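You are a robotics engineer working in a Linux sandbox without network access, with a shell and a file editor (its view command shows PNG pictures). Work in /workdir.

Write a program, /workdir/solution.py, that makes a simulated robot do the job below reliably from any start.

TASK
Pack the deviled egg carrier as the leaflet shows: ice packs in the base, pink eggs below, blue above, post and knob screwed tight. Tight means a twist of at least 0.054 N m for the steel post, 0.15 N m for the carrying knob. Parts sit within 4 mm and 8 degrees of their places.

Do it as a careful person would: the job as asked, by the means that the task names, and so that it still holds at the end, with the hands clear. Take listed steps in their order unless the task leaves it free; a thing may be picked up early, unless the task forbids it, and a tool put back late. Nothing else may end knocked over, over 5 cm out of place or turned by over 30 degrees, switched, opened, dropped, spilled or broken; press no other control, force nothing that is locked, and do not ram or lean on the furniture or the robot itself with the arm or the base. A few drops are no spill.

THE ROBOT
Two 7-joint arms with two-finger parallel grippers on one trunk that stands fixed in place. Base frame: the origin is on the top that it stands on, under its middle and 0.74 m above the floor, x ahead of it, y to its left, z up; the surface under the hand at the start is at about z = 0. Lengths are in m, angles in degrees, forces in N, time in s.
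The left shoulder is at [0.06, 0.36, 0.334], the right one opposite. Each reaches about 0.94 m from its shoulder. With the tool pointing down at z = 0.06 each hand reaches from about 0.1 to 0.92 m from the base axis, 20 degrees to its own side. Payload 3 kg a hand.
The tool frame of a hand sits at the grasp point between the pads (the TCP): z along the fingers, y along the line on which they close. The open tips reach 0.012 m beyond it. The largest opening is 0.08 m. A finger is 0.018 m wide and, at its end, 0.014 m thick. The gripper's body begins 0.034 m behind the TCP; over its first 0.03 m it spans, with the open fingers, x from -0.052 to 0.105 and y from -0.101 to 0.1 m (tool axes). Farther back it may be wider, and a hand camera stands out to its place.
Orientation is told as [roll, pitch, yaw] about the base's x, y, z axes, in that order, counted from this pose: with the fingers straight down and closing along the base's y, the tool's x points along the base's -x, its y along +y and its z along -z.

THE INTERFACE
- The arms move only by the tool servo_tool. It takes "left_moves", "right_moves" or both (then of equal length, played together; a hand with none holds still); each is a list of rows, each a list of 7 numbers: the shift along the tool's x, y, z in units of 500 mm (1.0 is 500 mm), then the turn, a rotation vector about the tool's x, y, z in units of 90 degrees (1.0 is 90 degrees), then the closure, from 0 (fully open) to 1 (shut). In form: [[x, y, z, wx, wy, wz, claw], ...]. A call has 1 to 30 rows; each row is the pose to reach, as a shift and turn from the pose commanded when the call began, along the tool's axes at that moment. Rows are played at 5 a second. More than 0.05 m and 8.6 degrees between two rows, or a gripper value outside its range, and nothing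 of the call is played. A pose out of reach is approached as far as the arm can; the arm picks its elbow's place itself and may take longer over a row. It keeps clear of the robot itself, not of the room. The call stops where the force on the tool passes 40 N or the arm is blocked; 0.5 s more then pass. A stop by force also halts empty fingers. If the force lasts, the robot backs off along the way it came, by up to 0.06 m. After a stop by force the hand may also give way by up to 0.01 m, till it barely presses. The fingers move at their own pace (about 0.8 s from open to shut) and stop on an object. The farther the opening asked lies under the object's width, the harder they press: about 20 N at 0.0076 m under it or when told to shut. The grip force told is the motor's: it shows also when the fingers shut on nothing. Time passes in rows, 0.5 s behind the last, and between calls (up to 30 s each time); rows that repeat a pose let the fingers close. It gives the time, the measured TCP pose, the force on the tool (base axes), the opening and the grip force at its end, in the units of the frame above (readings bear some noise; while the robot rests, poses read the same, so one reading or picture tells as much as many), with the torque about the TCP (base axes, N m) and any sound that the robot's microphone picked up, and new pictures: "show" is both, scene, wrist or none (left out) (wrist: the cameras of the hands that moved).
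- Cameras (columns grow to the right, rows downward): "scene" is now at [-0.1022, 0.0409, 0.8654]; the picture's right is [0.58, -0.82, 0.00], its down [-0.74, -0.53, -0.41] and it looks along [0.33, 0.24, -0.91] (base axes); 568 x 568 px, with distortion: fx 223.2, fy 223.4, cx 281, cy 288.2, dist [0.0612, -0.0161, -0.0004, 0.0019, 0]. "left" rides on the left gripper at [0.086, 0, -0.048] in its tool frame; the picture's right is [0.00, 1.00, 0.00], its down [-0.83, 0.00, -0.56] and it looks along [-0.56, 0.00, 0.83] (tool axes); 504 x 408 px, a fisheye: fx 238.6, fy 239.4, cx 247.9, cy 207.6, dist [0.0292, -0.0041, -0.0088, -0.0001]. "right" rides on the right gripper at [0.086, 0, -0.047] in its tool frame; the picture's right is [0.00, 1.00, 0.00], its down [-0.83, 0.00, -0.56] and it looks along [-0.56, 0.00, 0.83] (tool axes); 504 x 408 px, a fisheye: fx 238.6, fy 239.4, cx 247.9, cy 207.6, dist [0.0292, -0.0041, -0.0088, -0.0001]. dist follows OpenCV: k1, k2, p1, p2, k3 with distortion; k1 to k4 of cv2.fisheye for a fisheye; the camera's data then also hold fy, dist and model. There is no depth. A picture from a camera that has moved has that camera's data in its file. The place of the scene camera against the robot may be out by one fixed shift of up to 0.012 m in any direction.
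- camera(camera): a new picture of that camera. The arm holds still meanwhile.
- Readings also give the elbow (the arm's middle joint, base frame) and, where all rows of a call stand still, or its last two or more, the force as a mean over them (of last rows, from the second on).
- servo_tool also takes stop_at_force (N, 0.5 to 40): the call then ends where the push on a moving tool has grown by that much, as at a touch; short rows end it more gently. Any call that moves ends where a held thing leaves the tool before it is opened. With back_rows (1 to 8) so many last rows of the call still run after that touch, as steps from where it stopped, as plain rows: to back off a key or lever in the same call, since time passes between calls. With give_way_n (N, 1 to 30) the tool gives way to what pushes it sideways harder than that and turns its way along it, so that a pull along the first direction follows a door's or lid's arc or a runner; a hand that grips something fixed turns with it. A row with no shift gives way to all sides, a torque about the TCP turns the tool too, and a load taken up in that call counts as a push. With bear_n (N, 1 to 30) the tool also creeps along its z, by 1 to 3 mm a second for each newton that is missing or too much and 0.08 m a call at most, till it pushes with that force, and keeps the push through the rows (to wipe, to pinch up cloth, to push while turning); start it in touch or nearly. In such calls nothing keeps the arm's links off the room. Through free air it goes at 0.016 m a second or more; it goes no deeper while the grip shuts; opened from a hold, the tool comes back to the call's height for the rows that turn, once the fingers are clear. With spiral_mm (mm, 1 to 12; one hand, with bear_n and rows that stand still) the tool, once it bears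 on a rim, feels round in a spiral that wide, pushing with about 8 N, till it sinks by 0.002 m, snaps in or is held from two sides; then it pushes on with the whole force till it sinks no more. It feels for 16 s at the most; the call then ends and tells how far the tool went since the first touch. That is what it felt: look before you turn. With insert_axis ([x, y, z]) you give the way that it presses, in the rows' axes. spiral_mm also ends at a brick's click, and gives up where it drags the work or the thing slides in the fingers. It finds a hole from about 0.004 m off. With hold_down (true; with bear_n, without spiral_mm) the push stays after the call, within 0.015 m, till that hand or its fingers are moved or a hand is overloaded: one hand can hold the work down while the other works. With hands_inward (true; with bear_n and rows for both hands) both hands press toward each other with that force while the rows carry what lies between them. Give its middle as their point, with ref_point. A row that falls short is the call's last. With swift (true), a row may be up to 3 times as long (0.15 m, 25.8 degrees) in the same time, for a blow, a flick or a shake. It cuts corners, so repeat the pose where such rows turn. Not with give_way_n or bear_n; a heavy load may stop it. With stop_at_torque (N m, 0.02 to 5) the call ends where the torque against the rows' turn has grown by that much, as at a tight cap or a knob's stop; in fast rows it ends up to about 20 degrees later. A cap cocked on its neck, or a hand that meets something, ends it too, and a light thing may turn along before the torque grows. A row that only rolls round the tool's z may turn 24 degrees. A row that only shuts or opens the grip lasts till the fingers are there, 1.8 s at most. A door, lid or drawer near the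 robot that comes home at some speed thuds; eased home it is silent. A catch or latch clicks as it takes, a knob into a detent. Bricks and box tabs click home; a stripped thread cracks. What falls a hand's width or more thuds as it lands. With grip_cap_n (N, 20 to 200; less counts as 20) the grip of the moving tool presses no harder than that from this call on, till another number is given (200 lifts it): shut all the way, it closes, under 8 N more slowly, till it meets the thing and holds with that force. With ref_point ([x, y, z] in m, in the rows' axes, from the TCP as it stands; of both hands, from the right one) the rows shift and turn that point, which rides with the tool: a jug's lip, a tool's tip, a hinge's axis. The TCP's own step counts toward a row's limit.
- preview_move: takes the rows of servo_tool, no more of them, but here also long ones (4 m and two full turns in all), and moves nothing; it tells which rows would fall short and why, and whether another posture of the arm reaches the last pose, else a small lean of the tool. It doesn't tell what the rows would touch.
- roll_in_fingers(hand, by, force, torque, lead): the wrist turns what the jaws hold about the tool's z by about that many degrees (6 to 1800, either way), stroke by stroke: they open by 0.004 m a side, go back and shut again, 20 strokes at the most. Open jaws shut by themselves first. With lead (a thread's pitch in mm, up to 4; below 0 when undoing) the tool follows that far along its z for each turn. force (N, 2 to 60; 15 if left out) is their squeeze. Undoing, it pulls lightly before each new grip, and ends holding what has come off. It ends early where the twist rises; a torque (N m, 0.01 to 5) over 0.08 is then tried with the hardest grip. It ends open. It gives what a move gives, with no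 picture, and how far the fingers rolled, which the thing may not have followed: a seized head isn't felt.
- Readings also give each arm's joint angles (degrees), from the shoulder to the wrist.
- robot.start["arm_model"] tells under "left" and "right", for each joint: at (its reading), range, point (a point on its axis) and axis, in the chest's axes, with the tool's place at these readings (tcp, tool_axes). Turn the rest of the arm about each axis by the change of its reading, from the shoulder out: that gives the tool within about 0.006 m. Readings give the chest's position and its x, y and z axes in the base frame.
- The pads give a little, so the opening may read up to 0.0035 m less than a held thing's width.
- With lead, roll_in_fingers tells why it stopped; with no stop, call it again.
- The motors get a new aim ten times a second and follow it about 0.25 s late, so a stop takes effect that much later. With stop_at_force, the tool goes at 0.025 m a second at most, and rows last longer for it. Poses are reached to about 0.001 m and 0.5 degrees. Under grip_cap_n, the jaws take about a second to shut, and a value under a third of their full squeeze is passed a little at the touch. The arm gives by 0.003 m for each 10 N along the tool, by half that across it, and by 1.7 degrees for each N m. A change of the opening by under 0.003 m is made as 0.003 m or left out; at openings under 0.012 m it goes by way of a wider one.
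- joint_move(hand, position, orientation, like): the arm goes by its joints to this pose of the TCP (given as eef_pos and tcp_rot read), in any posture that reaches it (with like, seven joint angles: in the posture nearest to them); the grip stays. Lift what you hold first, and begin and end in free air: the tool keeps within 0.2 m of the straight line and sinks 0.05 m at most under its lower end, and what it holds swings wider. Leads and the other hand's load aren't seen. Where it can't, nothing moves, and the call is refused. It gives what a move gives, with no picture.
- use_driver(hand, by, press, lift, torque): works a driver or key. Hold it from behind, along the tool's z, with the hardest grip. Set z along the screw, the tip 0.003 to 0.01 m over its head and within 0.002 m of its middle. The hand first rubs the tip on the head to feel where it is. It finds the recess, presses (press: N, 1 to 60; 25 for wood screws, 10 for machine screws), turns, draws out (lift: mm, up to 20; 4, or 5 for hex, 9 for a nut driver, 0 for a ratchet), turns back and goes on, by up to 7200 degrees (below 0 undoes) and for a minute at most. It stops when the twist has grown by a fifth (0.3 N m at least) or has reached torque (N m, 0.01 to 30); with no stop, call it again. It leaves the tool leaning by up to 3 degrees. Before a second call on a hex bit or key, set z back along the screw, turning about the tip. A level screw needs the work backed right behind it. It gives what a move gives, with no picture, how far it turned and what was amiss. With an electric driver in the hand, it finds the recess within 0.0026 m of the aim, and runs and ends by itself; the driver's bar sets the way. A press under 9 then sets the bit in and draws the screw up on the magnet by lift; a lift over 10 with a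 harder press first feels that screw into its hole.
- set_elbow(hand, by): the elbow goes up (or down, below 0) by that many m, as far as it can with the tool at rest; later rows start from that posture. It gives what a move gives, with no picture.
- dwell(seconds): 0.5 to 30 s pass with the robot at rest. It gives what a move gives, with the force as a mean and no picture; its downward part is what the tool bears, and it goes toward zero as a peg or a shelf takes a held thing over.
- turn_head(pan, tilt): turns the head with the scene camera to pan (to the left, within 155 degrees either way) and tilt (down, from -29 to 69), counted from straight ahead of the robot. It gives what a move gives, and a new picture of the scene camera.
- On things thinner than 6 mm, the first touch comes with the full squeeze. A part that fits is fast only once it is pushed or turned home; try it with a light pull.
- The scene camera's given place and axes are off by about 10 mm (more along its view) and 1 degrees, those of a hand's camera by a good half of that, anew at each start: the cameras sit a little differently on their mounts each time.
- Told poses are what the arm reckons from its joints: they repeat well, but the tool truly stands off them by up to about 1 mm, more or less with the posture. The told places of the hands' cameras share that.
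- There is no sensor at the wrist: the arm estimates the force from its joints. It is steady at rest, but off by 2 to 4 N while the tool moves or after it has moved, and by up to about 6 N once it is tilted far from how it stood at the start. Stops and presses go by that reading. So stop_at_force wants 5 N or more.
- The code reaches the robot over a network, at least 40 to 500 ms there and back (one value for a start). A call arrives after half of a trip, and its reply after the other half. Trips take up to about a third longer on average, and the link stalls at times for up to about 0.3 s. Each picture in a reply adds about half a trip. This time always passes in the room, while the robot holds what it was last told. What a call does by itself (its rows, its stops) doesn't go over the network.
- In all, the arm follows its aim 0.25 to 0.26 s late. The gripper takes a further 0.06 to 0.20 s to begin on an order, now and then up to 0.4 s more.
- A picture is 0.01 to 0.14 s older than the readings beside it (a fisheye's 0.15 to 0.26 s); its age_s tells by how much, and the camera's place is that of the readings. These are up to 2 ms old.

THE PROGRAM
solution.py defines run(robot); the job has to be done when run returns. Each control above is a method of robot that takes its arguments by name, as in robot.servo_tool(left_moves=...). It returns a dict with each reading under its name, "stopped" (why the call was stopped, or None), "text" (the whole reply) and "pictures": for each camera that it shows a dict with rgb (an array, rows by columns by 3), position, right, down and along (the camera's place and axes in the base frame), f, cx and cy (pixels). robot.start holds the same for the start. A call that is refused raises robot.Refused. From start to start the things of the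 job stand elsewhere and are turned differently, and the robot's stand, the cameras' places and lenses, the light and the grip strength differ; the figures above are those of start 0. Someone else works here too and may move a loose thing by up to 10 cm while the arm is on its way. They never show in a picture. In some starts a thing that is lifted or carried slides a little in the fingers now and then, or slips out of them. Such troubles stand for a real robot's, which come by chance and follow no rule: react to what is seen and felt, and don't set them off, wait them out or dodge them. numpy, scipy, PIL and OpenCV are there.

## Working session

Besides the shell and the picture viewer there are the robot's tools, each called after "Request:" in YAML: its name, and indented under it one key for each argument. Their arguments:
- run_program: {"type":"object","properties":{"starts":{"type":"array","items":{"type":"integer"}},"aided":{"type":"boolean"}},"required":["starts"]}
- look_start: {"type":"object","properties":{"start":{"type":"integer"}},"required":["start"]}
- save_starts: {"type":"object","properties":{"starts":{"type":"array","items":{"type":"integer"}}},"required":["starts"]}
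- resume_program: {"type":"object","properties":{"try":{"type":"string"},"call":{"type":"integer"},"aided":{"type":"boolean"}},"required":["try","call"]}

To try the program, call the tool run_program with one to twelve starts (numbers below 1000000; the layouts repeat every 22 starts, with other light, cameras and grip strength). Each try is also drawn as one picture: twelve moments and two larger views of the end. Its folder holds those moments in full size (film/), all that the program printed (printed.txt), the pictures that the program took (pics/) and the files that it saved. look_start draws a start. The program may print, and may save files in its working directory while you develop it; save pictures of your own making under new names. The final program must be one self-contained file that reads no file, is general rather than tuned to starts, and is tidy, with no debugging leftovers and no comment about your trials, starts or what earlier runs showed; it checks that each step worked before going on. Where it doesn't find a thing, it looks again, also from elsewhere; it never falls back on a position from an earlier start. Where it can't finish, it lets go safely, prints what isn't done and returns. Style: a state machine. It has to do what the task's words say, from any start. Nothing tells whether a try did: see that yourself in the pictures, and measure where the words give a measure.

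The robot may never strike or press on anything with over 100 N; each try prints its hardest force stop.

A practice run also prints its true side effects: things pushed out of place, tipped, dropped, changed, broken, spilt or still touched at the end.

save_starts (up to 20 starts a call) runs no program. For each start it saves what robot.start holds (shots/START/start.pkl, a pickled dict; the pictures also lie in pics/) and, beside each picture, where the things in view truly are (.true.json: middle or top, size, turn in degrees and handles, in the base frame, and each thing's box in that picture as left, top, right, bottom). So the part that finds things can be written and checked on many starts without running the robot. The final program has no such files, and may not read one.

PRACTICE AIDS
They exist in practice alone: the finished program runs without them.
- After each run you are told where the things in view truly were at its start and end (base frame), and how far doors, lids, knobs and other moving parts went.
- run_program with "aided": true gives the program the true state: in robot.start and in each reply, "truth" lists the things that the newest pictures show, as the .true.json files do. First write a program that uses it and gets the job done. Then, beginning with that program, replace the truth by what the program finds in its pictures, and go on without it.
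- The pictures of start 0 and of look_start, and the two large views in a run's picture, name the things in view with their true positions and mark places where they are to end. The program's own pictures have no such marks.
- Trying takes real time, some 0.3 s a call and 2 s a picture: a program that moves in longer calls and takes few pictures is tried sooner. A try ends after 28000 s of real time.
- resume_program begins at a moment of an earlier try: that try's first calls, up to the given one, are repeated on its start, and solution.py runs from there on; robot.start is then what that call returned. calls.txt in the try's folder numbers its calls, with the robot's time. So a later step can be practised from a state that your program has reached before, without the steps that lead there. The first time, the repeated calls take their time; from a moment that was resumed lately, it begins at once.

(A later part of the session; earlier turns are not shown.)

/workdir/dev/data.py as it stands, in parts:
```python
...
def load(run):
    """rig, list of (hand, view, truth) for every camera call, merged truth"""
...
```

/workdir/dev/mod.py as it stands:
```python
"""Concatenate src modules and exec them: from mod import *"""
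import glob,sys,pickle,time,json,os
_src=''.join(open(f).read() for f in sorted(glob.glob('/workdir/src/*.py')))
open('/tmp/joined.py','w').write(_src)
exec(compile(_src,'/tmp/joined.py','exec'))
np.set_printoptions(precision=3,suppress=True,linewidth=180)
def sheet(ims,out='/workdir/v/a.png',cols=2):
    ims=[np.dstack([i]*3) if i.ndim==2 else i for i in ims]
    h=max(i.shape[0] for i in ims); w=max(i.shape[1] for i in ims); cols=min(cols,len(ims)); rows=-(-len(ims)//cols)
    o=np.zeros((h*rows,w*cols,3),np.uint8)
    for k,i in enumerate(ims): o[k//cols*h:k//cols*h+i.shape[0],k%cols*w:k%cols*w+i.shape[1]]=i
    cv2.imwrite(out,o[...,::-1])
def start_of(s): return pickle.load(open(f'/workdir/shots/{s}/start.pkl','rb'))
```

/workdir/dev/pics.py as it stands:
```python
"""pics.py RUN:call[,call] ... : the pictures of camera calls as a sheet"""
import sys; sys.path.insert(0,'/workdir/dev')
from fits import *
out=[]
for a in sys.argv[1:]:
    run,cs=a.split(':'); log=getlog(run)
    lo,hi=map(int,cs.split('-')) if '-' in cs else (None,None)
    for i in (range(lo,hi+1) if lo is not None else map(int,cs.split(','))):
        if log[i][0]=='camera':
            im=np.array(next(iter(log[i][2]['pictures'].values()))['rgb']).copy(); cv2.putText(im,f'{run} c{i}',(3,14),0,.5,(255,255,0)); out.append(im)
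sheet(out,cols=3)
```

```bash
cd /workdir; for s in 334 499 522 549 557 586 613 641; do echo "== $s"; grep -B2 -A2 -E "trouble|slid|not found" runs/052_start$s/notes.txt | cut -c1-130; done; cat dev/events.py
```

```text
== 334
== 499
  64   124 s  ice pack is in place
  64   124 s  PLAN left ice pack at [ 0.478  0.564 -0.   ] lean 10 width 0.029 cost 1.6 to [0.531 0.828]
  70   136 s  trouble in take: the fingers did not close on the ice pack
  98   182 s  PLAN left ice pack at [ 0.404  0.525 -0.   ] lean 0 width 0.029 cost 1.9 
 117   222 s     off by [ 0.6 -0.9 -1. ] mm, turned 0.4, tilted 1.4 True
== 522
 119   229 s  PLAN left tray at [ 0.428  0.241 -0.   ] lean 12 width 0.020 cost 0.5 
 128   244 s  PLAN left tray at [ 0.428  0.241 -0.   ] lean 12 width 0.020 cost 0.5 
 139   278 s  trouble in press: an ice pack stays caught on an edge
 139   278 s  PLAN left tray at [ 0.428  0.241 -0.   ] lean 12 width 0.020 cost 0.5 
 149   303 s  PLAN left tray at [ 0.428  0.241 -0.   ] lean 12 width 0.020 cost 0.6 
--
 369   770 s  blue egg is in place
 369   770 s  PLAN left blue egg at [0.244 0.569 0.01 ] lean 15 width 0.041 cost 3.1 
 381   790 s  trouble in put: the tray is not where it was
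 416   854 s  PLAN left blue egg at [0.244 0.569 0.01 ] lean 0 width 0.041 cost 4.0 
 430 refused it found no way there; nothing moved
== 549
 115   196 s  PLAN left tray at [ 0.186 -0.08   0.   ] lean 0 width 0.020 cost 0.3 
 123   206 s  PLAN left tray at [ 0.186 -0.08   0.   ] lean 0 width 0.020 cost 0.3 
 151   261 s  trouble in check: the lower tray is not seen in its place
 178   302 s  PLAN right tray at [0.261 0.085 0.034] lean 1 width 0.020 cost 0.1 
 201   344 s     off by [0.1 0.4 0.6] mm, turned 0.6, tilted 0.1 True
== 557
  40    74 s  PLAN right ice pack at [ 0.136  0.12  -0.   ] lean 0 width 0.029 cost 1.0 
  49    98 s  trouble in take: the fingers did not close on the ice pack
  81   146 s  PLAN right ice pack at [ 0.107  0.048 -0.   ] lean 15 width 0.029 cost 2.3 
  88   162 s  trouble in take: the ice pack has slipped out of the fingers
 116   205 s  PLAN left ice pack at [ 0.11   0.049 -0.   ] lean 15 width 0.029 cost 3.9 
 127 refused it found no way there; nothing moved
--
 352   554 s  pink egg is in place
 352   554 s  PLAN right post at [ 0.264 -0.17   0.004] lean 15 width 0.011 cost 0.5 
 360   569 s  trouble in take: the post has slipped out of the fingers
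 388   611 s  PLAN right post at [ 0.264 -0.17   0.004] lean 15 width 0.011 cost 0.7 
 403   637 s  post is in place
== 586
 214   414 s  pink egg is in place
 214   414 s  PLAN left pink egg at [ 0.174  0.439 -0.   ] lean 55 width 0.042 cost 5.0 
 232   442 s  trouble in put: the pink egg has slipped out of the fingers
 261   499 s  PLAN left pink egg at [ 0.191  0.457 -0.   ] lean 30 width 0.054 cost 4.3 
 273 refused it found no way there; nothing moved
== 613
 184   303 s  pink egg is in place
 184   303 s  PLAN left pink egg at [ 0.13   0.768 -0.   ] lean 0 width 0.041 cost 0.7 
 204   330 s  trouble in put: the pink egg has slipped out of the fingers
 232   373 s  PLAN left pink egg at [0.254 0.666 0.01 ] lean 0 width 0.041 cost 0.7 
 252   405 s     off by [ 0.6 -0.6  0.1] mm, turned 0.1, tilted 0.2 True
--
 369   659 s  blue egg is in place
 369   659 s  PLAN left blue egg at [0.545 0.721 0.   ] lean 0 width 0.041 cost 0.8 
 389   684 s  trouble in put: the blue egg has slipped out of the fingers
 416   722 s  PLAN left blue egg at [ 0.517  0.609 -0.   ] lean 0 width 0.054 cost 1.2 
 437   753 s     off by [-0.2 -0.1 -1.5] mm, turned 1.5, tilted 3.1 True
== 641
  62   111 s  ice pack is in place
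  62   111 s  PLAN left ice pack at [ 0.469  0.441 -0.   ] lean 10 width 0.029 cost 2.0 to [0.561 0.794]
  68   124 s  trouble in take: the fingers did not close on the ice pack
  96   167 s  PLAN right ice pack at [0.414 0.412 0.   ] lean 15 width 0.029 cost 2.3 
 113   199 s     off by [-1.3 -0.4 -1.1] mm, turned -0.5, tilted 1.7 True
--
 254   397 s     off by [ 0.9  3.3 -0.6] mm, turned 1.9, tilted 1.1 False
 258   404 s     off by [-0.1  3.3  0.8] mm, turned 6.0, tilted 0.8 False
 258   404 s  trouble in check: the pink egg does not sit right
 258   404 s  PLAN right pink egg at [0.371 0.422 0.032] lean 15 width 0.041 cost 1.6 
 280   434 s  trouble in take: the pink egg has slipped out of the fingers
 310   478 s  PLAN left pink egg at [0.364 0.422 0.035] lean 38 width 0.054 cost 2.0 
 329   510 s     off by [ 1.   0.7 -0.3] mm, turned -0.4, tilted 0.1 True
"""events.py RUNGLOB: sounds, stops and slips in the logs"""
import sys, glob, pickle, re, os, numpy as np
for run in sorted(sum((glob.glob('/workdir/runs/' + p) for p in sys.argv[1].split(',')), [])):
    if not os.path.exists(run + '/log.pkl'): continue
    log = pickle.load(open(run + '/log.pkl', 'rb'))
    for i, (name, k, r) in enumerate(log):
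        if isinstance(r, str): print(run[-12:], i, 'REFUSED', r[:100]); continue
        if not i: continue
        h = k.get('hand') or ('left' if 'left_moves' in k else 'right')
        odd = [x[:110] for x in r['text'].split('\n') if re.search('sound|thud|crack|click|heard', x)]
        if 'left the tool' in (r.get('stopped') or ''): odd.append('LEFT w%.1f g%.1f' % (r[h + '_gripper_width'] * 1000, r[h + '_grip_force']))
        if odd: print(run[-12:], i, name[:5], 'z', r[h + '_eef_pos'][2], odd)
```

```bash
cd /workdir && python3 dev/events.py '052_*'; python3 dev/calls.py 052_start557 80 90;  python3 dev/calls.py 052_start557 353 361; python3 dev/calls.py 052_start586 216 234; python3 dev/calls.py 052_start613 188 205
```

```text
052_start334 160 servo z 0.0199 ['LEFT w37.5 g1.3']
052_start334 179 servo z 0.0305 ['LEFT w37.5 g1.2']
052_start334 201 servo z 0.0263 ['LEFT w38.0 g1.1']
052_start334 217 servo z 0.0241 ['LEFT w49.3 g1.4']
052_start334 296 servo z 0.0199 ['LEFT w37.0 g1.3']
052_start334 313 servo z 0.029 ['LEFT w36.9 g2.1']
052_start334 331 servo z 0.0293 ['LEFT w37.4 g0.8']
052_start334 354 servo z 0.0351 ['LEFT w50.7 g0.4']
052_start499 180 servo z 0.0222 ['LEFT w30.8 g9.2']
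052_start499 200 servo z 0.0292 ['LEFT w38.0 g0.8']
052_start499 220 servo z 0.0265 ['LEFT w38.4 g1.1']
052_start499 236 servo z 0.0191 ['LEFT w50.2 g0.8']
052_start499 296 REFUSED it found no way there; nothing moved
052_start499 340 servo z 0.0195 ['LEFT w30.8 g8.5']
052_start499 360 servo z 0.0296 ['LEFT w38.0 g0.4']
052_start499 398 servo z 0.02 ['LEFT w37.2 g0.9']
052_start522 90 REFUSED it found no way there; nothing moved
052_start522 92 REFUSED it found no way there; nothing moved
052_start522 184 servo z 0.0213 ['LEFT w38.0 g1.3']
052_start522 218 servo z 0.0199 ['LEFT w37.8 g1.1']
052_start522 240 servo z 0.0219 ['LEFT w38.0 g1.5']
052_start522 355 servo z 0.0199 ['LEFT w37.0 g1.8']
052_start522 425 servo z 0.0293 ['LEFT w35.3 g0.7']
052_start522 430 REFUSED it found no way there; nothing moved
052_start522 452 servo z 0.0314 ['LEFT w38.0 g1.0']
052_start549 225 servo z 0.0289 ['LEFT w35.2 g2.4']
052_start549 270 servo z 0.0288 ['LEFT w38.2 g0.7']
052_start549 370 servo z 0.0201 ['LEFT w35.2 g2.3']
052_start549 391 servo z 0.0204 ['LEFT w48.5 g1.5']
052_start557 88 servo z 0.062 ['LEFT w0.0 g13.6']
052_start557 127 REFUSED it found no way there; nothing moved
052_start557 128 REFUSED it found no way there; nothing moved
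052_start557 129 REFUSED it found no way there; nothing moved
052_start557 132 REFUSED it found no way there; nothing moved
052_start557 194 servo z 0.0284 ['LEFT w50.0 g0.6']
052_start557 214 servo z 0.022 ['LEFT w50.3 g0.8']
052_start557 281 servo z 0.022 ['LEFT w37.7 g1.6']
052_start557 300 servo z 0.0255 ['LEFT w38.1 g0.6']
052_start557 317 servo z 0.0193 ['LEFT w37.4 g1.4']
052_start557 341 servo z 0.0222 ['LEFT w37.7 g0.8']
052_start557 456 servo z 0.0229 ['LEFT w37.7 g1.3']
052_start557 477 servo z 0.0353 ['LEFT w38.1 g1.3']
052_start557 499 servo z 0.0365 ['LEFT w38.1 g1.6']
052_start557 518 servo z 0.0297 ['LEFT w50.0 g0.8']
052_start586 163 servo z 0.0201 ['LEFT w37.9 g1.0']
052_start586 185 servo z 0.0218 ['LEFT w38.1 g1.2']
052_start586 204 servo z 0.0218 ['LEFT w50.2 g1.5']
052_start586 220 servo z 0.0234 ['LEFT w39.2 g0.7']
052_start586 273 REFUSED it found no way there; nothing moved
052_start586 352 servo z 0.03 ['LEFT w38.1 g0.3']
052_start586 370 servo z 0.0196 ['LEFT w32.0 g7.7']
052_start586 394 servo z 0.0354 ['LEFT w50.7 g1.5']
052_start586 414 servo z 0.0296 ['LEFT w38.1 g0.6']
052_start613 95 REFUSED it found no way there; nothing moved
052_start613 190 servo z 0.0203 ['LEFT w35.3 g2.6']
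052_start613 258 servo z 0.0194 ['LEFT w35.3 g2.8']
052_start613 277 servo z 0.0234 ['LEFT w50.0 g0.8']
052_start613 375 servo z 0.0197 ['LEFT w35.3 g2.6']
052_start613 423 servo z 0.0204 ['LEFT w50.4 g1.2']
052_start613 444 servo z 0.0292 ['LEFT w50.8 g0.7']
052_start641 124 servo z 0.0214 ['LEFT w49.6 g1.8']
052_start641 201 servo z 0.0195 ['LEFT w37.0 g2.2']
052_start641 219 servo z 0.02 ['LEFT w32.5 g0.2']
052_start641 241 servo z 0.0204 ['LEFT w50.0 g1.1']
052_start641 317 servo z 0.0556 ['LEFT w49.6 g1.2']
052_start641 338 servo z 0.0262 ['LEFT w38.9 g1.0']
052_start641 436 servo z 0.0296 ['LEFT w31.5 g8.2']
052_start641 455 servo z 0.0192 ['LEFT w37.8 g0.1']
052_start641 473 servo z 0.0204 ['LEFT w37.0 g2.1']
052_start641 491 servo z 0.0203 ['LEFT w37.2 g1.5']
052_start641 538 REFUSED it found no way there; nothing moved
80 146 joint r  p [463.9, -186.9, 249.7] [0.2, 0.0, 96.7] F [1.8, 1.4, -0.9] w10.0 g0.0  
81 cam
82 153 servo r 1r [0, 0, 0] w41  p [463.9, -186.6, 249.8] [0.2, 0.1, 96.6] F [1.7, 1.4, -0.9] w41.1 g0.1  
83 156 joint r  p [145.3, 71.7, 93.9] [0.3, -14.9, -148.4] F [3.9, 1.2, 1.6] w41.1 g0.0  
84 cam
85 157 joint r  p [138.5, 68.3, 55.4] [0.2, -14.9, -148.6] F [3.0, -0.9, 3.0] w41.1 g0.0  
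86 159 servo r 5r [0, 0, 35] w41 stop7.0 p [130.9, 63.4, 22.1] [-0.4, -15.2, -148.4] F [2.2, 1.8, 0.5] w41.1 g0.1  
87 160 servo r 1r [0, 0, 0] w0  p [130.9, 63.4, 22.1] [-0.4, -15.2, -148.4] F [2.3, 1.6, 0.9] w29.6 g23.0  
88 162 servo r 5r [-10, 0, -39] w0  p [130.5, 62.8, 62.0] [0.0, -15.2, -148.7] F [2.1, 0.6, -0.5] w0.0 g13.6 stopped in row 5 (right hand): the held thing left the tool; the comma 
89 164 joint r  p [502.3, -127.3, 312.2] [6.7, 0.6, 106.5] F [2.8, 1.3, 0.0] w0.0 g13.8  
90 167 joint r  p [420.1, -500.2, 599.9] [-0.2, 0.1, 0.0] F [0.5, 0.6, -0.3] w0.0 g13.6  
353 558 joint l  p [419.9, 330.3, 600.5] [-0.2, -0.3, 0.2] F [1.1, 0.4, -1.2] w47.7 g0.1  
354 560 servo r 1r [0, 0, 0] w33  p [420.0, -499.3, 599.6] [-0.1, 0.2, 0.1] F [1.9, 1.7, -0.5] w32.9 g0.0  
355 562 joint r  p [277.1, -155.5, 174.6] [0.0, 14.9, 46.3] F [1.3, 0.9, 2.2] w32.9 g0.1  
356 cam
357 564 joint r  p [269.6, -164.1, 136.4] [0.0, 14.9, 45.8] F [1.9, 0.2, 0.6] w32.9 g0.1  
358 566 servo r 5r [0, 0, 35] w33 stop7.0 p [263.4, -170.2, 103.5] [0.0, 15.0, 45.8] F [-0.2, 1.5, -0.4] w32.9 g0.0  
359 568 servo r 1r [0, 0, 0] w0  p [263.4, -170.1, 103.5] [0.0, 14.9, 46.3] F [2.0, 1.6, -0.1] w11.5 g22.9  
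360 569 servo r 6r [13, 0, -48] w0  p [263.4, -170.1, 153.2] [0.0, 14.9, 46.3] F [2.8, 1.3, -2.1] w6.7 g22.9  
361 570 servo r 1r [0, 0, 0] w17  p [263.4, -169.9, 153.4] [0.0, 14.9, 46.3] F [2.8, 1.3, -1.5] w16.6 g0.1  
216 419 joint l  p [233.9, 426.0, 66.3] [0.1, 55.1, -12.1] F [2.0, 2.2, 3.5] w55.2 g0.0  
217 cam
218 421 joint l  p [202.3, 432.0, 42.8] [0.3, 55.0, -12.5] F [1.5, 3.3, 3.4] w55.2 g0.1  
219 424 servo l 5r [0, 0, 35] w55 stop7.0 p [174.1, 438.1, 23.2] [0.2, 55.0, -12.5] F [1.6, 3.2, 4.8] w55.2 g0.0  
220 426 servo l 1r [0, 0, 0] w39  p [174.3, 438.1, 23.4] [0.2, 55.0, -12.5] F [1.7, 3.3, 5.2] w39.2 g0.7 stopped in row 1 (left hand): the held thing left the tool; the comman 
221 427 dwell l  p [174.3, 438.1, 23.4] [0.2, 55.0, -12.5] F [1.4, 3.4, 5.1] w39.4 g1.2  
222 429 dwell l  p [174.3, 438.1, 23.4] [0.2, 55.0, -12.5] F [1.6, 3.1, 5.2] w39.4 g0.7  
223 430 servo l 4r [33, 0, -23] w39  p [173.8, 438.1, 63.6] [0.2, 54.9, -12.5] F [0.3, 2.2, 2.0] w39.2 g0.7  
224 432 joint l  p [407.0, 389.8, 142.8] [-0.3, 55.1, -75.6] F [0.6, 5.2, 2.8] w38.9 g0.1  
225 434 joint l  p [457.1, 390.2, 102.0] [-0.3, 55.2, -75.4] F [0.7, 3.1, 1.9] w38.9 g0.0  
226 435 dwell l  p [457.3, 389.3, 102.1] [-0.2, 55.1, -75.4] F [0.3, 4.7, 2.1] w38.9 g0.1  
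227 436 dwell l  p [457.3, 389.3, 102.1] [-0.2, 55.1, -75.4] F [0.4, 4.5, 2.1] w38.9 g0.0  
228 438 dwell l  p [457.3, 389.3, 102.1] [-0.2, 55.1, -75.4] F [0.4, 4.7, 2.0] w38.9 g0.0  
229 439 dwell l  p [457.3, 389.3, 102.1] [-0.2, 55.1, -75.4] F [0.4, 4.7, 2.2] w38.9 g0.1  
230 441 dwell l  p [457.3, 389.3, 102.1] [-0.2, 55.1, -75.4] F [0.7, 4.7, 2.1] w38.9 g0.1  
231 442 dwell l  p [457.3, 389.3, 102.1] [-0.2, 55.1, -75.4] F [0.4, 4.5, 1.9] w38.9 g0.1  
232 cam
233 444 servo l 1r [0, 0, 0] w49  p [457.3, 389.3, 102.1] [-0.2, 55.1, -75.4] F [0.3, 4.6, 2.0] w49.0 g0.1  
234 447 servo l 3r [0, 0, -40] w49 stop14.0 p [465.0, 357.5, 125.5] [-0.2, 55.1, -75.5] F [1.8, 3.3, 0.1] w49.0 g0.0  
188 310 joint l  p [129.2, 769.1, 54.9] [0.0, 0.0, 38.2] F [0.6, -0.3, -0.7] w54.4 g0.0  
189 313 servo l 5r [0, -1, 35] w54 stop7.0 p [129.4, 767.9, 20.3] [0.1, 0.0, 38.2] F [0.7, -1.3, -0.5] w54.4 g0.0  
190 314 servo l 1r [0, 0, 0] w38  p [129.4, 767.9, 20.3] [0.1, 0.0, 38.2] F [0.9, -1.3, -0.4] w35.3 g2.6 stopped in row 1 (left hand): the held thing left the tool; the comman 
191 315 dwell l  p [129.4, 767.8, 20.3] [0.1, 0.0, 38.2] F [0.8, -1.2, -0.5] w31.0 g10.3  
192 316 dwell l  p [129.4, 767.8, 20.3] [0.1, 0.0, 38.2] F [0.9, -1.3, -0.6] w38.2 g0.1  
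193 317 dwell l  p [129.4, 767.8, 20.3] [0.1, 0.0, 38.2] F [0.7, -1.2, -0.6] w38.2 g0.8  
194 318 dwell l  p [129.4, 767.8, 20.3] [0.1, 0.0, 38.2] F [0.8, -1.3, -0.6] w38.2 g0.7  
195 320 servo l 5r [0, 0, -40] w38  p [129.7, 767.2, 60.6] [0.0, 0.0, 38.2] F [0.0, 0.1, -0.7] w38.2 g0.3  
196 321 dwell l  p [129.6, 767.4, 60.5] [0.0, 0.0, 38.2] F [0.0, 0.1, -1.1] w38.2 g0.6  
197 324 joint l  p [456.5, 468.8, 98.8] [0.0, 0.2, -89.8] F [0.5, 1.4, -2.2] w38.2 g0.2  
198 324 dwell l  p [456.3, 469.2, 98.6] [0.0, 0.2, -89.6] F [0.5, 1.2, -2.1] w38.2 g0.0  
199 326 dwell l  p [456.3, 469.2, 98.7] [0.0, 0.2, -89.6] F [0.6, 1.3, -2.1] w38.2 g0.0  
200 327 dwell l  p [456.4, 469.2, 98.7] [0.0, 0.2, -89.6] F [0.5, 1.3, -2.1] w38.2 g0.0  
201 328 dwell l  p [456.3, 469.2, 98.7] [0.0, 0.2, -89.6] F [0.5, 1.4, -2.2] w38.2 g0.1  
202 329 dwell l  p [456.3, 469.2, 98.7] [0.0, 0.2, -89.6] F [0.5, 1.4, -2.1] w38.2 g0.0  
203 330 dwell l  p [456.3, 469.2, 98.7] [0.0, 0.2, -89.6] F [0.5, 1.4, -2.1] w38.2 g0.1  
204 cam
205 331 servo l 1r [0, 0, 0] w48  p [456.4, 469.1, 98.6] [0.0, 0.2, -89.6] F [0.6, 1.3, -2.1] w48.2 g0.1  
```

```bash
cd /workdir && cat > dev/t_eggs.py <<'E'
"""grip readings of every egg that was carried"""
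import sys, glob, pickle, re, os, numpy as np
rows=[]
for run in sorted(sum((glob.glob('/workdir/runs/' + p) for p in sys.argv[1].split(',')), [])):
    log = pickle.load(open(run + '/log.pkl', 'rb')); notes=pickle.load(open(run+'/dev.pkl','rb'))['notes']
    for n,(i,t) in enumerate(notes):
        if 'PLAN' in t and 'egg' in t:
            h=t.split()[3]; j,end=next(((j,u) for j,u in notes[n+1:] if 'refused' not in u),(len(log)-1,'')); w=float(re.search('width (\S+)',t).group(1))*1000
            R=[(k,log[k][0],log[k][2][h+'_gripper_width']*1000,log[k][2][h+'_grip_force'],log[k][2][h+'_eef_pos'][2]) for k in range(i+1,j+1) if isinstance(log[k][2],dict) and h+'_grip_force' in log[k][2]]
            first=next((q for q,r in enumerate(R) if r[1]=='dwell'),None)
            if first is None: continue
            R=R[first-1:]; held=[]
            for r in R:
                if r[2]>w+1: break
                held.append(r)
            if len(held)<4: continue
            rest=[r for r in held[2:] if abs(r[2]-held[-1][2])<.6]
            print(run[-12:],i,h[0],'w%.0f lean%s min %.1f rest %.1f'%(w,re.search('lean (\S+)',t).group(1),min(r[2] for r in held),held[-1][2]),'g',' '.join('%.1f'%r[3] for r in rest)[:60],'SLIP' if 'slipped' in end else '')
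E
python3 dev/t_eggs.py '052_*' | cut -c1-130
```

```text
052_start334 153 l w41 lean0 min 37.5 rest 37.5 g 1.5 1.5 2.0 1.2 1.4 1.0 1.2 
052_start334 173 l w41 lean0 min 37.5 rest 37.5 g 1.4 1.1 1.1 0.8 1.2 1.6 1.5 
052_start334 192 l w41 lean15 min 38.0 rest 38.0 g 0.8 1.1 1.1 1.0 1.5 0.9 1.6 
052_start334 211 l w53 lean53 min 49.2 rest 49.2 g 0.7 0.6 0.9 1.4 1.1 1.0 
052_start334 289 l w41 lean0 min 37.0 rest 37.0 g 1.8 2.0 1.5 1.7 1.5 
052_start334 307 l w41 lean0 min 36.9 rest 36.9 g 1.5 1.8 1.3 1.8 1.1 1.6 
052_start334 325 l w41 lean30 min 37.4 rest 37.4 g 1.5 1.4 1.5 1.5 2.1 1.4 1.2 
052_start334 344 l w54 lean30 min 50.7 rest 50.7 g 1.1 0.4 1.2 0.8 1.2 0.6 0.9 0.9 
052_start499 173 l w41 lean0 min 30.8 rest 37.6 g 0.3 0.7 0.2 0.8 0.4 0.3 0.3 0.2 
052_start499 194 l w41 lean0 min 38.0 rest 38.0 g 0.6 1.3 0.9 1.8 1.0 
052_start499 211 l w41 lean0 min 38.0 rest 38.0 g 1.0 1.1 1.0 1.3 0.7 0.8 0.5 
052_start499 230 l w54 lean45 min 50.2 rest 50.2 g 1.0 1.7 1.7 0.6 1.0 1.5 
052_start499 333 l w41 lean0 min 30.8 rest 37.6 g 0.5 0.9 0.9 0.5 0.0 0.8 0.9 0.5 
052_start499 354 l w41 lean0 min 38.0 rest 38.0 g 0.9 0.7 1.0 1.0 1.2 1.0 
052_start499 372 l w41 lean0 min 38.4 rest 38.4 g 0.7 1.3 0.9 1.3 0.7 0.8 0.7 
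052_start499 391 l w41 lean15 min 37.2 rest 37.2 g 1.0 1.3 1.5 2.1 1.7 1.2 1.7 
052_start522 174 l w41 lean0 min 38.0 rest 38.0 g 0.6 0.9 1.3 1.1 0.5 0.7 1.4 1.0 
052_start522 194 l w41 lean0 min 38.4 rest 38.4 g 0.5 1.4 1.1 1.4 1.0 1.3 
052_start522 212 l w41 lean0 min 37.8 rest 38.2 g 0.8 1.0 0.9 0.8 0.5 1.3 
052_start522 230 l w41 lean45 min 38.0 rest 38.0 g 1.0 1.5 1.5 1.4 1.3 1.3 1.0 0.9 
052_start522 330 l w41 lean0 min 38.2 rest 38.2 g 0.9 1.1 0.6 1.4 1.2 1.2 
052_start522 349 l w41 lean15 min 37.0 rest 38.0 g 0.6 0.6 0.6 0.6 0.6 1.2 0.8 0.7 
052_start522 369 l w41 lean15 min 38.4 rest 38.4 g 0.8 1.1 0.7 1.3 
052_start522 416 l w41 lean0 min 35.3 rest 38.2 g 0.9 0.5 1.1 1.2 0.9 1.0 1.4 0.7 1.1 
052_start522 441 l w41 lean30 min 38.0 rest 38.0 g 0.8 1.2 1.0 1.1 0.8 1.3 0.9 0.8 0.9 1.2 
052_start549 201 r w41 lean0 min 38.4 rest 38.4 g 1.0 1.2 1.0 0.6 0.6 
052_start549 218 r w41 lean0 min 35.2 rest 37.7 g 1.1 1.4 1.1 1.3 1.3 1.6 
052_start549 237 l w41 lean0 min 38.4 rest 38.4 g 1.1 0.4 0.4 1.0 0.7 1.4 0.9 1.5 
052_start549 260 r w41 lean15 min 38.2 rest 38.2 g 1.4 1.2 0.7 0.9 1.3 1.7 1.5 0.8 
052_start549 343 r w41 lean0 min 38.4 rest 38.4 g 1.1 1.3 0.8 1.2 1.0 1.1 1.1 
052_start549 362 l w41 lean0 min 35.2 rest 37.7 g 1.2 1.0 1.7 1.3 1.0 1.4 
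052_start549 382 r w53 lean15 min 48.5 rest 48.5 g 1.3 1.2 1.4 0.8 1.1 1.1 1.0 0.8 
052_start549 405 l w54 lean55 min 51.1 rest 51.1 g 0.9 0.8 0.9 0.3 1.1 1.3 1.2 
052_start557 183 l w53 lean45 min 50.0 rest 50.0 g 0.8 0.6 0.8 0.4 0.4 0.8 0.7 
052_start557 204 l w54 lean45 min 50.3 rest 50.3 g 0.9 0.8 1.3 1.2 1.1 1.1 1.7 0.8 1.2 0.7 
052_start557 272 r w41 lean0 min 37.7 rest 37.7 g 1.1 1.6 1.9 1.2 1.0 1.2 1.7 
052_start557 291 r w41 lean0 min 38.1 rest 38.1 g 1.0 0.6 0.9 0.9 1.0 0.8 
052_start557 309 l w41 lean0 min 37.0 rest 37.0 g 1.1 1.7 1.2 1.3 1.2 1.7 
052_start557 329 l w41 lean0 min 37.7 rest 37.7 g 1.2 0.8 0.9 1.6 1.4 0.9 0.8 1.2 
052_start557 446 r w41 lean0 min 37.7 rest 37.7 g 1.3 1.3 1.0 1.3 1.2 1.7 1.5 
052_start557 466 l w41 lean0 min 38.1 rest 38.1 g 1.7 1.3 0.7 1.3 0.3 0.7 
052_start557 486 r w41 lean0 min 38.1 rest 38.1 g 1.1 1.6 1.1 1.3 1.3 1.6 1.1 0.8 
052_start557 510 l w54 lean45 min 50.0 rest 50.0 g 0.4 1.4 1.3 0.9 1.3 1.4 
052_start586 154 l w41 lean0 min 37.9 rest 38.1 g 1.6 1.1 1.0 1.0 1.2 1.5 
052_start586 175 l w41 lean0 min 38.1 rest 38.1 g 0.8 0.8 1.2 1.1 1.1 1.1 0.9 
052_start586 194 l w54 lean0 min 50.2 rest 50.2 g 1.1 0.6 1.5 1.5 0.9 1.0 1.9 0.9 
052_start586 214 l w42 lean55 min 38.9 rest 38.9 g 0.7 0.7 0.1 0.0 0.1 0.0 0.0 0.1 0.1 0.1 SLIP
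052_start586 261 l w54 lean30 min 51.0 rest 51.0 g 1.1 0.9 0.7 1.0 1.0 0.5 0.7 
052_start586 344 l w41 lean0 min 38.1 rest 38.1 g 0.4 1.2 0.7 1.0 0.9 1.2 
052_start586 364 l w41 lean15 min 32.0 rest 38.2 g 0.7 0.1 0.9 0.6 0.9 1.1 0.8 0.5 0.7 
052_start586 385 l w54 lean0 min 50.7 rest 50.7 g 0.7 1.5 1.0 1.1 0.9 1.3 0.0 0.8 
052_start586 405 l w41 lean55 min 38.1 rest 38.1 g 0.8 0.6 1.2 1.0 1.2 1.1 1.0 
052_start613 167 l w41 lean0 min 38.2 rest 38.2 g 1.1 1.1 0.8 1.4 0.7 
052_start613 184 l w41 lean0 min 31.0 rest 38.2 g 0.1 0.8 0.7 0.3 0.6 0.2 0.0 0.0 0.0 0.1 0.0 0.1 SLIP
052_start613 232 l w41 lean0 min 38.2 rest 38.5 g 1.0 1.1 0.4 0.9 0.7 0.5 
052_start613 252 l w41 lean15 min 35.3 rest 37.8 g 1.7 1.3 1.3 0.9 1.2 1.2 1.7 
052_start613 271 l w53 lean2 min 50.0 rest 50.0 g 0.4 0.8 0.4 1.0 1.2 0.0 0.5 
052_start613 351 l w41 lean0 min 38.2 rest 38.2 g 1.3 1.1 0.6 0.8 1.0 1.2 
052_start613 369 l w41 lean0 min 35.3 rest 38.2 g 1.0 1.1 0.2 1.2 0.1 0.2 0.0 0.0 0.0 0.1 0.0 0.1 SLIP
052_start613 416 l w54 lean0 min 50.4 rest 50.4 g 0.8 0.9 0.9 0.7 0.9 0.7 0.9 0.7 
052_start613 437 l w54 lean0 min 50.8 rest 50.8 g 1.1 1.1 0.6 0.5 0.9 0.9 0.9 
052_start613 457 l w54 lean30 min 50.8 rest 50.8 g 1.0 1.1 0.8 0.8 1.0 1.3 0.3 
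052_start641 113 l w54 lean22 min 49.6 rest 49.6 g 1.6 1.5 0.6 1.2 1.2 1.4 
052_start641 195 l w41 lean0 min 37.0 rest 37.0 g 1.8 1.2 1.6 1.7 1.5 1.5 
052_start641 213 l w41 lean30 min 32.5 rest 38.0 g 0.7 1.1 0.5 0.9 1.3 0.7 1.1 
052_start641 235 l w54 lean0 min 50.0 rest 50.0 g 1.0 1.1 1.0 0.9 0.9 1.1 0.6 
052_start641 258 r w41 lean15 min 37.6 rest 37.6 g 0.2 0.0 0.8 0.0 0.0 0.1 0.0 0.0 0.1 0.0 SLIP
052_start641 310 l w54 lean38 min 49.6 rest 49.6 g 1.8 1.0 1.4 1.3 1.4 1.0 
052_start641 329 l w42 lean45 min 38.9 rest 38.9 g 1.1 1.0 1.1 1.2 1.2 1.0 1.4 1.0 
052_start641 429 l w41 lean0 min 31.5 rest 38.0 g 0.2 0.0 0.6 0.6 0.8 0.8 1.0 
052_start641 449 l w41 lean0 min 37.8 rest 38.2 g 0.8 0.6 1.1 1.2 1.2 0.9 
052_start641 467 l w41 lean15 min 37.0 rest 37.0 g 1.6 1.5 1.8 1.7 1.2 1.7 
052_start641 485 l w41 lean10 min 37.2 rest 37.2 g 0.5 1.4 1.4 0.9 1.6 1.2 /workdir/dev/t_eggs.py:8: SyntaxWarning: invalid escape sequence '\S'
  h=t.split()[3]; j,end=next(((j,u) for j,u in notes[n+1:] if 'refused' not in u),(len(log)-1,'')); w=float(re.search('width (\S+)',t).group(1))*1000
/workdir/dev/t_eggs.py:18: SyntaxWarning: invalid escape sequence '\S'
  print(run[-12:],i,h[0],'w%.0f lean%s min %.1f rest %.1f'%(w,re.search('lean (\S+)',t).group(1),min(r[2] for r in held),held[-1][2]),'g',' '.join('%.1f'%r[3] for r in rest)[:60],'SLIP' if 'slipped' in end else '')
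```

```bash
cd /workdir && grep -l -i "squeez\|pinch" dev/*.py; ls runs | sed 's/_start.*//' | uniq -c | tr '\n' ' '; cat dev/eggs.py | head -20; for f in $(grep -l -i "squeez" runs/*/solution.py | grep -v "^runs/0[45]"); do echo $f; done | head -40
```

```text
dev/q11.py
      1 003       1 004       1 005       1 006       1 007       1 008       1 009       1 010       1 011       1 012       1 013       1 014       1 015       1 016       1 017       1 018       1 019       1 020       1 021       1 022       1 023       3 024      10 025       9 026       2 027       1 028       1 029       1 030       4 031       1 032       1 033       1 034       1 035       1 036       1 037       1 038       1 039       1 040       1 041      10 042       1 043      10 044       1 045       1 046      10 047      12 048       7 049       8 050       8 051       8 052 import sys; sys.path.insert(0,'/workdir/dev')
from calls import *
for name in sys.argv[1:]:
    log=getlog(name); notes=pickle.load(open(rundir(name)+'/dev.pkl','rb'))['notes']
    for (i,n),(j,_) in zip(notes,notes[1:]):
        if 'PLAN' in n and ' egg' in n:
            h=n.split()[3]; out=[]; last=None; on=False; t=0
            for c in range(i+1,j+1):
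                m,k,r=log[c]
                if isinstance(r,str) or m=='camera': continue
                w,g=r[h+'_gripper_width']*1000,r[h+'_grip_force']; ask=(1-k[h+'_moves'][-1][6])*80 if h+'_moves' in k else last
                if last and ask and ask<last-1 and r[h+'_eef_pos'][2]<.05: on=True
                if on and ask>last+1: break
                if on: out.append((f'>{ask:.1f}({r["time"]-t:.1f}s):' if abs(ask-last)>.2 else '')+f"{w:.1f}/{g}"+('!' if 'left the tool' in (r['stopped'] or '') else ''))
                last=ask; t=r['time']
            print(name[4:],i,h[0],'l'+n.split('lean ')[1].split()[0],' '.join(out[:6]),'SLIP' if 'slip' in _ else '')
```

```bash
cd /workdir && cat dev/q11.py; for r in 041 043 045 046; do ls -d runs/${r}_*; tail -c 1500 runs/${r}_*/printed.txt | head -30; done; python3 dev/t_eggs.py '044_*,049_*' 2>/dev/null | awk '$7<36.5 || /SLIP/' | cut -c1-130; python3 dev/t_eggs.py '044_*,049_*' 2>/dev/null | wc -l
```

```text
def st(rig,h,tag=''):
    s=rig.state; print(tag,round(s['time']),np.round(np.array(s[h+'_eef_pos'])*1000,1).tolist(),'F',s[h+'_ft_force'],f"w{s[h+'_gripper_width']*1000:.1f} g{s[h+'_grip_force']}",(s['stopped'] or '')[:60])
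def truths(rig,h,*names):
    T=rig.call('camera',camera=h)['truth']; return [t for t in T if any(n in t['name'] for n in names)]
def tp(t): return pose(*t['centre'][:2],t['foot_top_z'][0],t['yaw'])
def rel(rig,h,name):
    T=truths(rig,h,'base',name); b=[t for t in T if 'base' in t['name']][0]; B=tp(b)
    L=[t for t in T if name in t['name'] and np.hypot(*(np.array(t['centre'])-b['centre'])[:2])<.08]
    print('  base',b['centre'][:2],b['yaw'],[(((np.linalg.inv(B)@np.r_[t['centre'],1])[:3]*1000).round(0).tolist(),wrapped(t['yaw']-b['yaw'],180),t['tilt']) for t in L]); return B,L
def probe(packer):
    rig=packer.rig
    packer.get_bearings(); packer.survey(); table=packer.table
    eggs=[t for t in table.loose if t.kind in EGGS]
    takes=[(easiest(packer.planner.takes(e)),e) for e in eggs]
    takes=sorted([(c,i,t,e) for i,((t,c),e) in enumerate(takes) if t and c<5])[:5]
    n=slips=fails=0; deep=[]
    for c,i,take,egg in takes:
        try:
            h=take.space.hand; L=take.landings[0]; w=take.grip.width
            packer.reach(h,L.hover,w+.013)
            tool=packer.look_for(egg,[rig.look(h)])@L.tool
            packer.approach(h,tool)
            for k in range(20):
                first=len(rig.robot.log)
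                ok=packer.pinch(h,w-.003); n+=1; fails+=not ok
                ws=[r[h+'_gripper_width'] for _,_,r in rig.robot.log[first:]]; under=(w-min(ws))*1000
                if under>7: deep.append(round(under,1))
                if ok and under>4.5:
                    rig.slide(h,[shifted(tool,(0,0,.015))],step=.01)
                    if not rig.pinching(h): slips+=1; rig.set_opening(h,w+.013)
                    rig.slide(h,[tool],step=.01)
            packer.let_go(h,w+.013)
        except Trouble as t: print('trouble',t); packer.draw_back()
    print('pinches',n,'not felt',fails,'slips',slips,'deep',deep)
runs/041_start2
] left hand would fall short: row 1, 2, 3, 4, 5, 6, 7, 8, 9, 10, 11, 12, 13, 14, 15, 16, 17, 18, 19, 20, 21, 22, 23, 24, 25, 26, 27,
10 8 [17, 6, 3, -1, -5, -9, -13, -17] left hand would fall short: row 1, 2, 3, 4, 5, 6, 7, 8, 9, 10, 11, 12, 13, 14, 15, 16, 17, 18, 19, 20, 21, 22, 23, 24, 25, 26, 27,
13 9 [47, 30, 15, 12, 8, 3, -2, -7] right hand would fall short: row 3, 4, 5, 6, 7, 8, 9, 10, 11, 12, 13, 14, 15, 16, 17, 18, 19, 20, 21, 22, 23, 24, 25, 26, 27, 28, 
20 10 [67, 44, 24, 19, 14, 9, 5, 0] left hand would fall short: row 16, 17, 18, 19, 20, 21, 22, 23, 24, 25, 26, 27, 28, 29, 30 (row 16: the arm would meet the robot's
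20 11 [70, 45, 21, 16, 11, 6, 1, -3] left hand would fall short: row 14, 15, 16, 17, 18, 19, 20, 21, 22, 23, 24, 25, 26, 27, 28, 29, 30 (row 14: the arm would meet the
20 12 [35, 26, 21, 16, 11, 6, 1, -4] left hand would fall short: row 10, 11, 12, 13, 14, 15, 16, 17, 18, 19, 20, 21, 22, 23, 24, 25, 26, 27, 28, 29, 30 (row 10: the ar
20 13 [34, 25, 20, 16, 11, 6, 1, -4] left hand would fall short: row 5, 6, 7, 8, 9, 10, 11, 12, 13, 14, 15, 16, 17, 18, 19, 20, 21, 22, 23, 24, 25, 26, 27, 28, 29, 30 
20 14 [34, 24, 20, 16, 12, 8, 3, -2] left hand would fall short: row 8, 9, 10, 11, 12, 13, 14, 15, 16, 17, 18, 19, 20, 21, 22, 23, 24, 25, 26, 27, 28, 29, 30 (row 8: t
20 15 [71, 45, 20, 15, 10, 5, 0, -5] left hand would fall short: row 15, 16, 17, 18, 19, 20, 21, 22, 23, 24, 25, 26, 27, 28, 29, 30 (row 15: the arm would meet the rob
calls 64 real 109 cpu 4
runs/043_start7
 1273 s  the carrier is packed
calls 93 real 686 cpu 10
runs/045_start8
entre': [0.385, 0.293, 0.026], 'size': [0.054, 0.041, 0.031], 'yaw': -87.0, 'tilt': 0, 'foot_top_z': [0.01, 0.041]}
again 37 136 [384.3, 292.1, 29.3] F [-1.1, 0.5, 1.2] w37.2 g0.1 
before {'name': 'blue deviled egg', 'centre': [0.447, 0.452, 0.016], 'size': [0.054, 0.041, 0.031], 'yaw': -76.0, 'tilt': 0, 'foot_top_z': [0.0, 0.031]}
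squeeze 0.03 154 [446.6, 450.9, 20.7] F [-0.7, -0.1, 1.7] w31.5 g7.3 
 155 [446.6, 450.9, 20.7] F [-0.6, -0.1, 1.8] w31.5 g7.3 
 157 [446.6, 450.9, 20.7] F [-0.7, -0.2, 1.7] w31.5 g7.0 
 158 [446.6, 450.9, 20.7] F [-0.7, -0.1, 1.7] w31.5 g7.5 
[]
after {'name': 'blue deviled egg', 'centre': [0.447, 0.452, 0.016], 'size': [0.054, 0.041, 0.031], 'yaw': -76.0, 'tilt': 0, 'foot_top_z': [0.0, 0.031]}
again 37 168 [447.5, 452.1, 20.3] F [-2.2, -0.1, 0.9] w36.4 g1.3 
before {'name': 'pink deviled egg', 'centre': [0.336, 0.461, 0.016], 'size': [0.054, 0.041, 0.031], 'yaw': 57.0, 'tilt': 0, 'foot_top_z': [0.0, 0.031]}
squeeze 0.032 180 [335.7, 461.2, 19.7] F [-0.9, -0.6, 2.9] w30.9 g8.8 stopped in row 1 (left hand): the held thing left the tool; 
 181 [335.8, 461.2, 19.7] F [-0.9, -0.7, 2.9] w30.7 g8.8 
 183 [335.8, 461.2, 19.7] F [-1.0, -0.7, 2.9] w30.7 g8.6 
 184 [335.8, 461.2, 19.7] F [-1.0, -0.7, 3.0] w30.7 g8.6 
[]
after {'name': 'pink deviled egg', 'centre': [0.336, 0.461, 0.016], 'size': [0.054, 0.041, 0.031], 'yaw': 57.0, 'tilt': 0, 'foot_top_z': [0.0, 0.031]}
again 37 194 [336.3, 461.3, 20.1] F [-0.1, -1.2, 0.8] w36.9 g1.3 
calls 93 real 156 cpu 5
runs/046_start8
blue egg [0.48 0.3 ] left w41.0 under 12 ['23.7/16.6', '29.4/1.2', '29.4/0.9', '29.4/0.7', '37.4/0.1']
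pink egg [0.38 0.29] right w41.0 under 13 ['28.1/6.3', '28.1/5.8', '28.1/6.1', '28.1/5.6', '37.2/0.1']
blue egg [0.45 0.45] left w41.0 under 14 ['28.1/13.6', '26.8/1.7', '26.8/1.2', '26.8/1.0', '36.9/0.1']
pink egg [0.34 0.46] left w42.0 under 15 ['28.1/7.4', '28.3/8.6', '28.3/8.1', '28.3/8.1', '38.5/0.1']
blue egg [0.27 0.28] left w41.0 under 16 ['20.0/19.1', '25.0/1.7', '25.0/1.8', '25.0/1.8', '36.9/0.0']
pink egg [0.56 0.41] left w41.0 under 17 ['23.7/11.1', '23.7/11.1', '23.7/10.8', '23.7/11.3', '36.7/0.0']
pink egg [0.05 0.22] left w42.0 under 18 ['27.0/14.4', '25.2/11.0', '25.5/11.6', '25.5/11.7', '38.5/0.0']
calls 107 real 152 cpu 4
s/044_start0 163 l w41 lean0 min 32.3 rest 38.4 g 0.0 0.0 0.0 0.0 0.1 0.1 0.1 SLIP
s/044_start0 208 l w41 lean0 min 32.3 rest 38.2 g 1.0 1.4 1.1 1.2 
s/044_start0 339 l w41 lean0 min 32.5 rest 36.7 g 0.7 1.8 1.9 1.4 
/044_start13 395 l w41 lean30 min 35.4 rest 38.0 g 0.0 0.1 0.2 0.1 0.1 0.0 0.0 SLIP
/044_start17 99 r w53 lean15 min 48.8 rest 49.9 g 0.1 0.0 0.0 0.1 0.1 0.1 0.1 SLIP
/044_start17 409 r w41 lean15 min 35.7 rest 37.7 g 0.5 0.8 1.1 0.7 1.1 0.8 
/044_start17 429 l w42 lean15 min 32.2 rest 39.1 g 0.6 0.6 0.7 0.5 1.0 0.3 0.8 
/044_start17 451 l w54 lean10 min 48.3 rest 50.8 g 0.2 0.0 0.0 0.1 0.1 0.0 0.1 SLIP
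/044_start18 195 l w41 lean45 min 35.2 rest 37.6 g 0.1 0.1 0.0 0.0 0.2 0.1 0.1 SLIP
/044_start18 375 r w41 lean0 min 35.2 rest 38.4 g 1.3 0.9 0.7 1.3 0.9 1.1 
s/044_start2 252 l w41 lean0 min 31.8 rest 38.1 g 0.3 0.6 0.2 0.6 0.8 0.6 
/044_start20 338 l w41 lean15 min 33.5 rest 37.8 g 0.5 1.2 0.2 0.6 
s/044_start5 139 r w41 lean0 min 35.6 rest 37.1 g 0.0 0.0 0.0 0.1 0.1 0.0 0.0 SLIP
s/044_start8 206 l w42 lean15 min 32.0 rest 39.0 g 0.3 0.4 0.3 0.2 0.1 0.4 0.2 0.1 0.2 0.5 0.3 0.1 0.7 
049_start358 190 l w41 lean0 min 35.8 rest 38.4 g 1.1 0.0 0.9 0.6 1.1 1.1 0.7 0.7 
049_start381 196 r w41 lean0 min 36.3 rest 36.3 g 2.5 2.0 2.2 2.2 2.0 2.3 
049_start381 356 r w41 lean0 min 35.3 rest 37.8 g 1.0 1.4 1.4 0.7 1.2 0.8 1.3 1.4 
049_start405 209 l w41 lean0 min 31.8 rest 38.5 g 0.9 0.8 0.9 0.7 1.1 1.1 0.7 
049_start405 328 r w41 lean0 min 31.8 rest 38.1 g 0.6 0.7 0.7 1.1 1.4 1.1 0.6 
049_start428 153 l w41 lean0 min 31.7 rest 37.8 g 1.1 0.5 1.0 0.8 0.8 1.4 0.9 
049_start451 195 l w41 lean0 min 35.5 rest 38.6 g 0.9 0.7 1.0 1.0 1.2 0.4 
049_start451 397 l w41 lean45 min 35.8 rest 37.9 g 1.2 0.4 1.1 0.8 1.2 0.6 0.1 0.6 1.0 
049_start474 249 l w41 lean30 min 35.7 rest 38.0 g 1.1 0.8 1.2 1.3 1.4 1.1 1.3 0.9 
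049_start474 425 r w41 lean0 min 35.4 rest 38.3 g 0.7 0.7 0.3 0.4 0.9 1.1 0.5 0.4 0.6 
152
```

```bash
cd /workdir && python3 dev/calls.py 052_start549 123 152 | cut -c1-170; python3 dev/pics.py 052_start549:124-152
```

```text
123 206 joint r  p [293.2, 87.8, 113.3] [-0.1, -0.3, 109.1] F [1.7, -0.4, 0.5] w0.0 g29.8  
124 210 joint r  p [549.7, -178.1, 358.9] [-0.8, 0.2, 54.3] F [-0.2, -0.3, 1.7] w0.0 g29.7  
125 211 joint r  p [419.8, -500.2, 601.0] [0.2, -0.4, -0.1] F [0.7, 0.4, 0.3] w0.0 g30.0  
126 212 servo l 1r [0, 0, 0] w40  p [420.6, 329.2, 600.1] [0.2, -0.1, 0.1] F [-0.2, 2.2, 0.3] w40.0 g0.1  
127 215 joint l  p [439.6, 47.2, 356.1] [0.6, 0.0, -31.2] F [0.8, 2.6, 0.6] w40.0 g0.0  
128 216 joint l  p [186.1, -80.1, 115.9] [-0.1, -0.1, -62.3] F [0.7, 0.8, 1.9] w40.0 g0.0  
129 cam
130 218 joint l  p [186.1, -78.4, 75.3] [0.0, 0.0, -62.8] F [0.2, 1.3, 1.6] w40.0 g0.0  
131 221 servo l 5r [0, 0, 35] w40 stop7.0 p [186.9, -77.8, 39.7] [-0.1, 0.0, -62.8] F [0.8, 1.4, 1.5] w40.0 g0.0  
132 222 servo l 1r [0, 0, 0] w0  p [186.9, -77.8, 39.8] [-0.1, 0.0, -62.3] F [0.4, 1.5, 1.2] w20.0 g40.9  
133 223 servo l 5r [0, 0, -40] w0  p [186.4, -78.0, 79.7] [0.0, 0.0, -62.3] F [1.6, 2.3, -1.1] w20.0 g41.1  
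134 225 joint l  p [308.7, -12.1, 133.4] [0.1, 0.0, -62.8] F [-0.9, 0.4, -1.9] w20.0 g41.5  
135 cam
136 226 joint l  p [258.7, 85.5, 112.8] [-0.1, 0.1, -63.3] F [1.6, 1.2, 0.5] w20.0 g40.3  
137 227 servo l 2r [0, 1, 0] w0  p [259.4, 86.5, 113.1] [-0.1, 0.0, -63.3] F [1.3, 0.9, 0.1] w20.0 g40.8  
138 230 servo l 6r [0, 0, 48] w0 stop7.0 p [259.1, 85.6, 74.0] [0.3, -0.1, -63.4] F [0.2, 0.8, 0.6] w20.0 g40.9 stopped in row 4 (left hand): the force on the tool change
139 231 servo l 4r [0, 0, 9] w0 stop7.0 p [259.3, 85.5, 73.7] [0.2, -0.3, -63.5] F [-0.1, 0.7, 1.7] w20.0 g40.9 stopped in row 2 (left hand): the force on the tool change
140 237 servo l 29r [0, 0, 0] w0 bear3 inse[0.00523596383141958, -0.003490603566237813, 0.9999801999887294] p [259.5, 86.0, 73.4] [0.1, -0.2, -63.6] F [-1.1, 0.6, 0.9] w2
141 244 servo l 29r [0, 0, 0] w0 bear3 inse[0.00523596383141958, -0.003490603566237813, 0.9999801999887294] p [259.4, 85.4, 72.4] [0.5, -0.3, -63.5] F [1.7, -1.8, 1.3] w2
142 250 servo l 29r [0, 0, 0] w0 bear3 inse[0.00523596383141958, -0.003490603566237813, 0.9999801999887294] p [259.6, 85.1, 73.6] [-0.2, -0.1, -63.4] F [0.3, 0.8, 0.1] w2
143 251 servo l 1r [0, 0, 0] w32  p [259.4, 86.0, 72.3] [-0.2, -0.1, -63.4] F [0.7, 0.8, 0.5] w32.2 g0.0  
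144 252 servo l 3r [0, 0, -30] w32  p [259.1, 86.4, 102.8] [-0.2, -0.1, -63.4] F [-0.4, 1.8, 0.6] w32.2 g0.1  
145 253 joint l  p [259.7, 86.6, 147.2] [-0.1, -0.1, -63.4] F [-0.2, 0.1, -1.3] w32.2 g0.0  
146 cam
147 254 servo l 1r [0, 0, 0] w70  p [259.3, 86.6, 147.3] [-0.1, -0.1, -63.3] F [-0.3, -0.1, -1.0] w70.2 g0.1  
148 259 joint l  p [365.3, -5.9, 195.0] [0.0, -17.8, 139.0] F [-1.0, 2.1, -0.2] w70.2 g0.0  
149 cam
150 261 joint l  p [351.7, 193.1, 194.9] [-0.1, -18.1, -131.0] F [0.8, 0.2, 1.3] w70.2 g0.0  
151 cam
152 266 joint l  p [170.7, 368.4, 313.9] [0.3, 31.8, 50.3] F [0.6, 2.5, 0.4] w70.2 g0.1  
```

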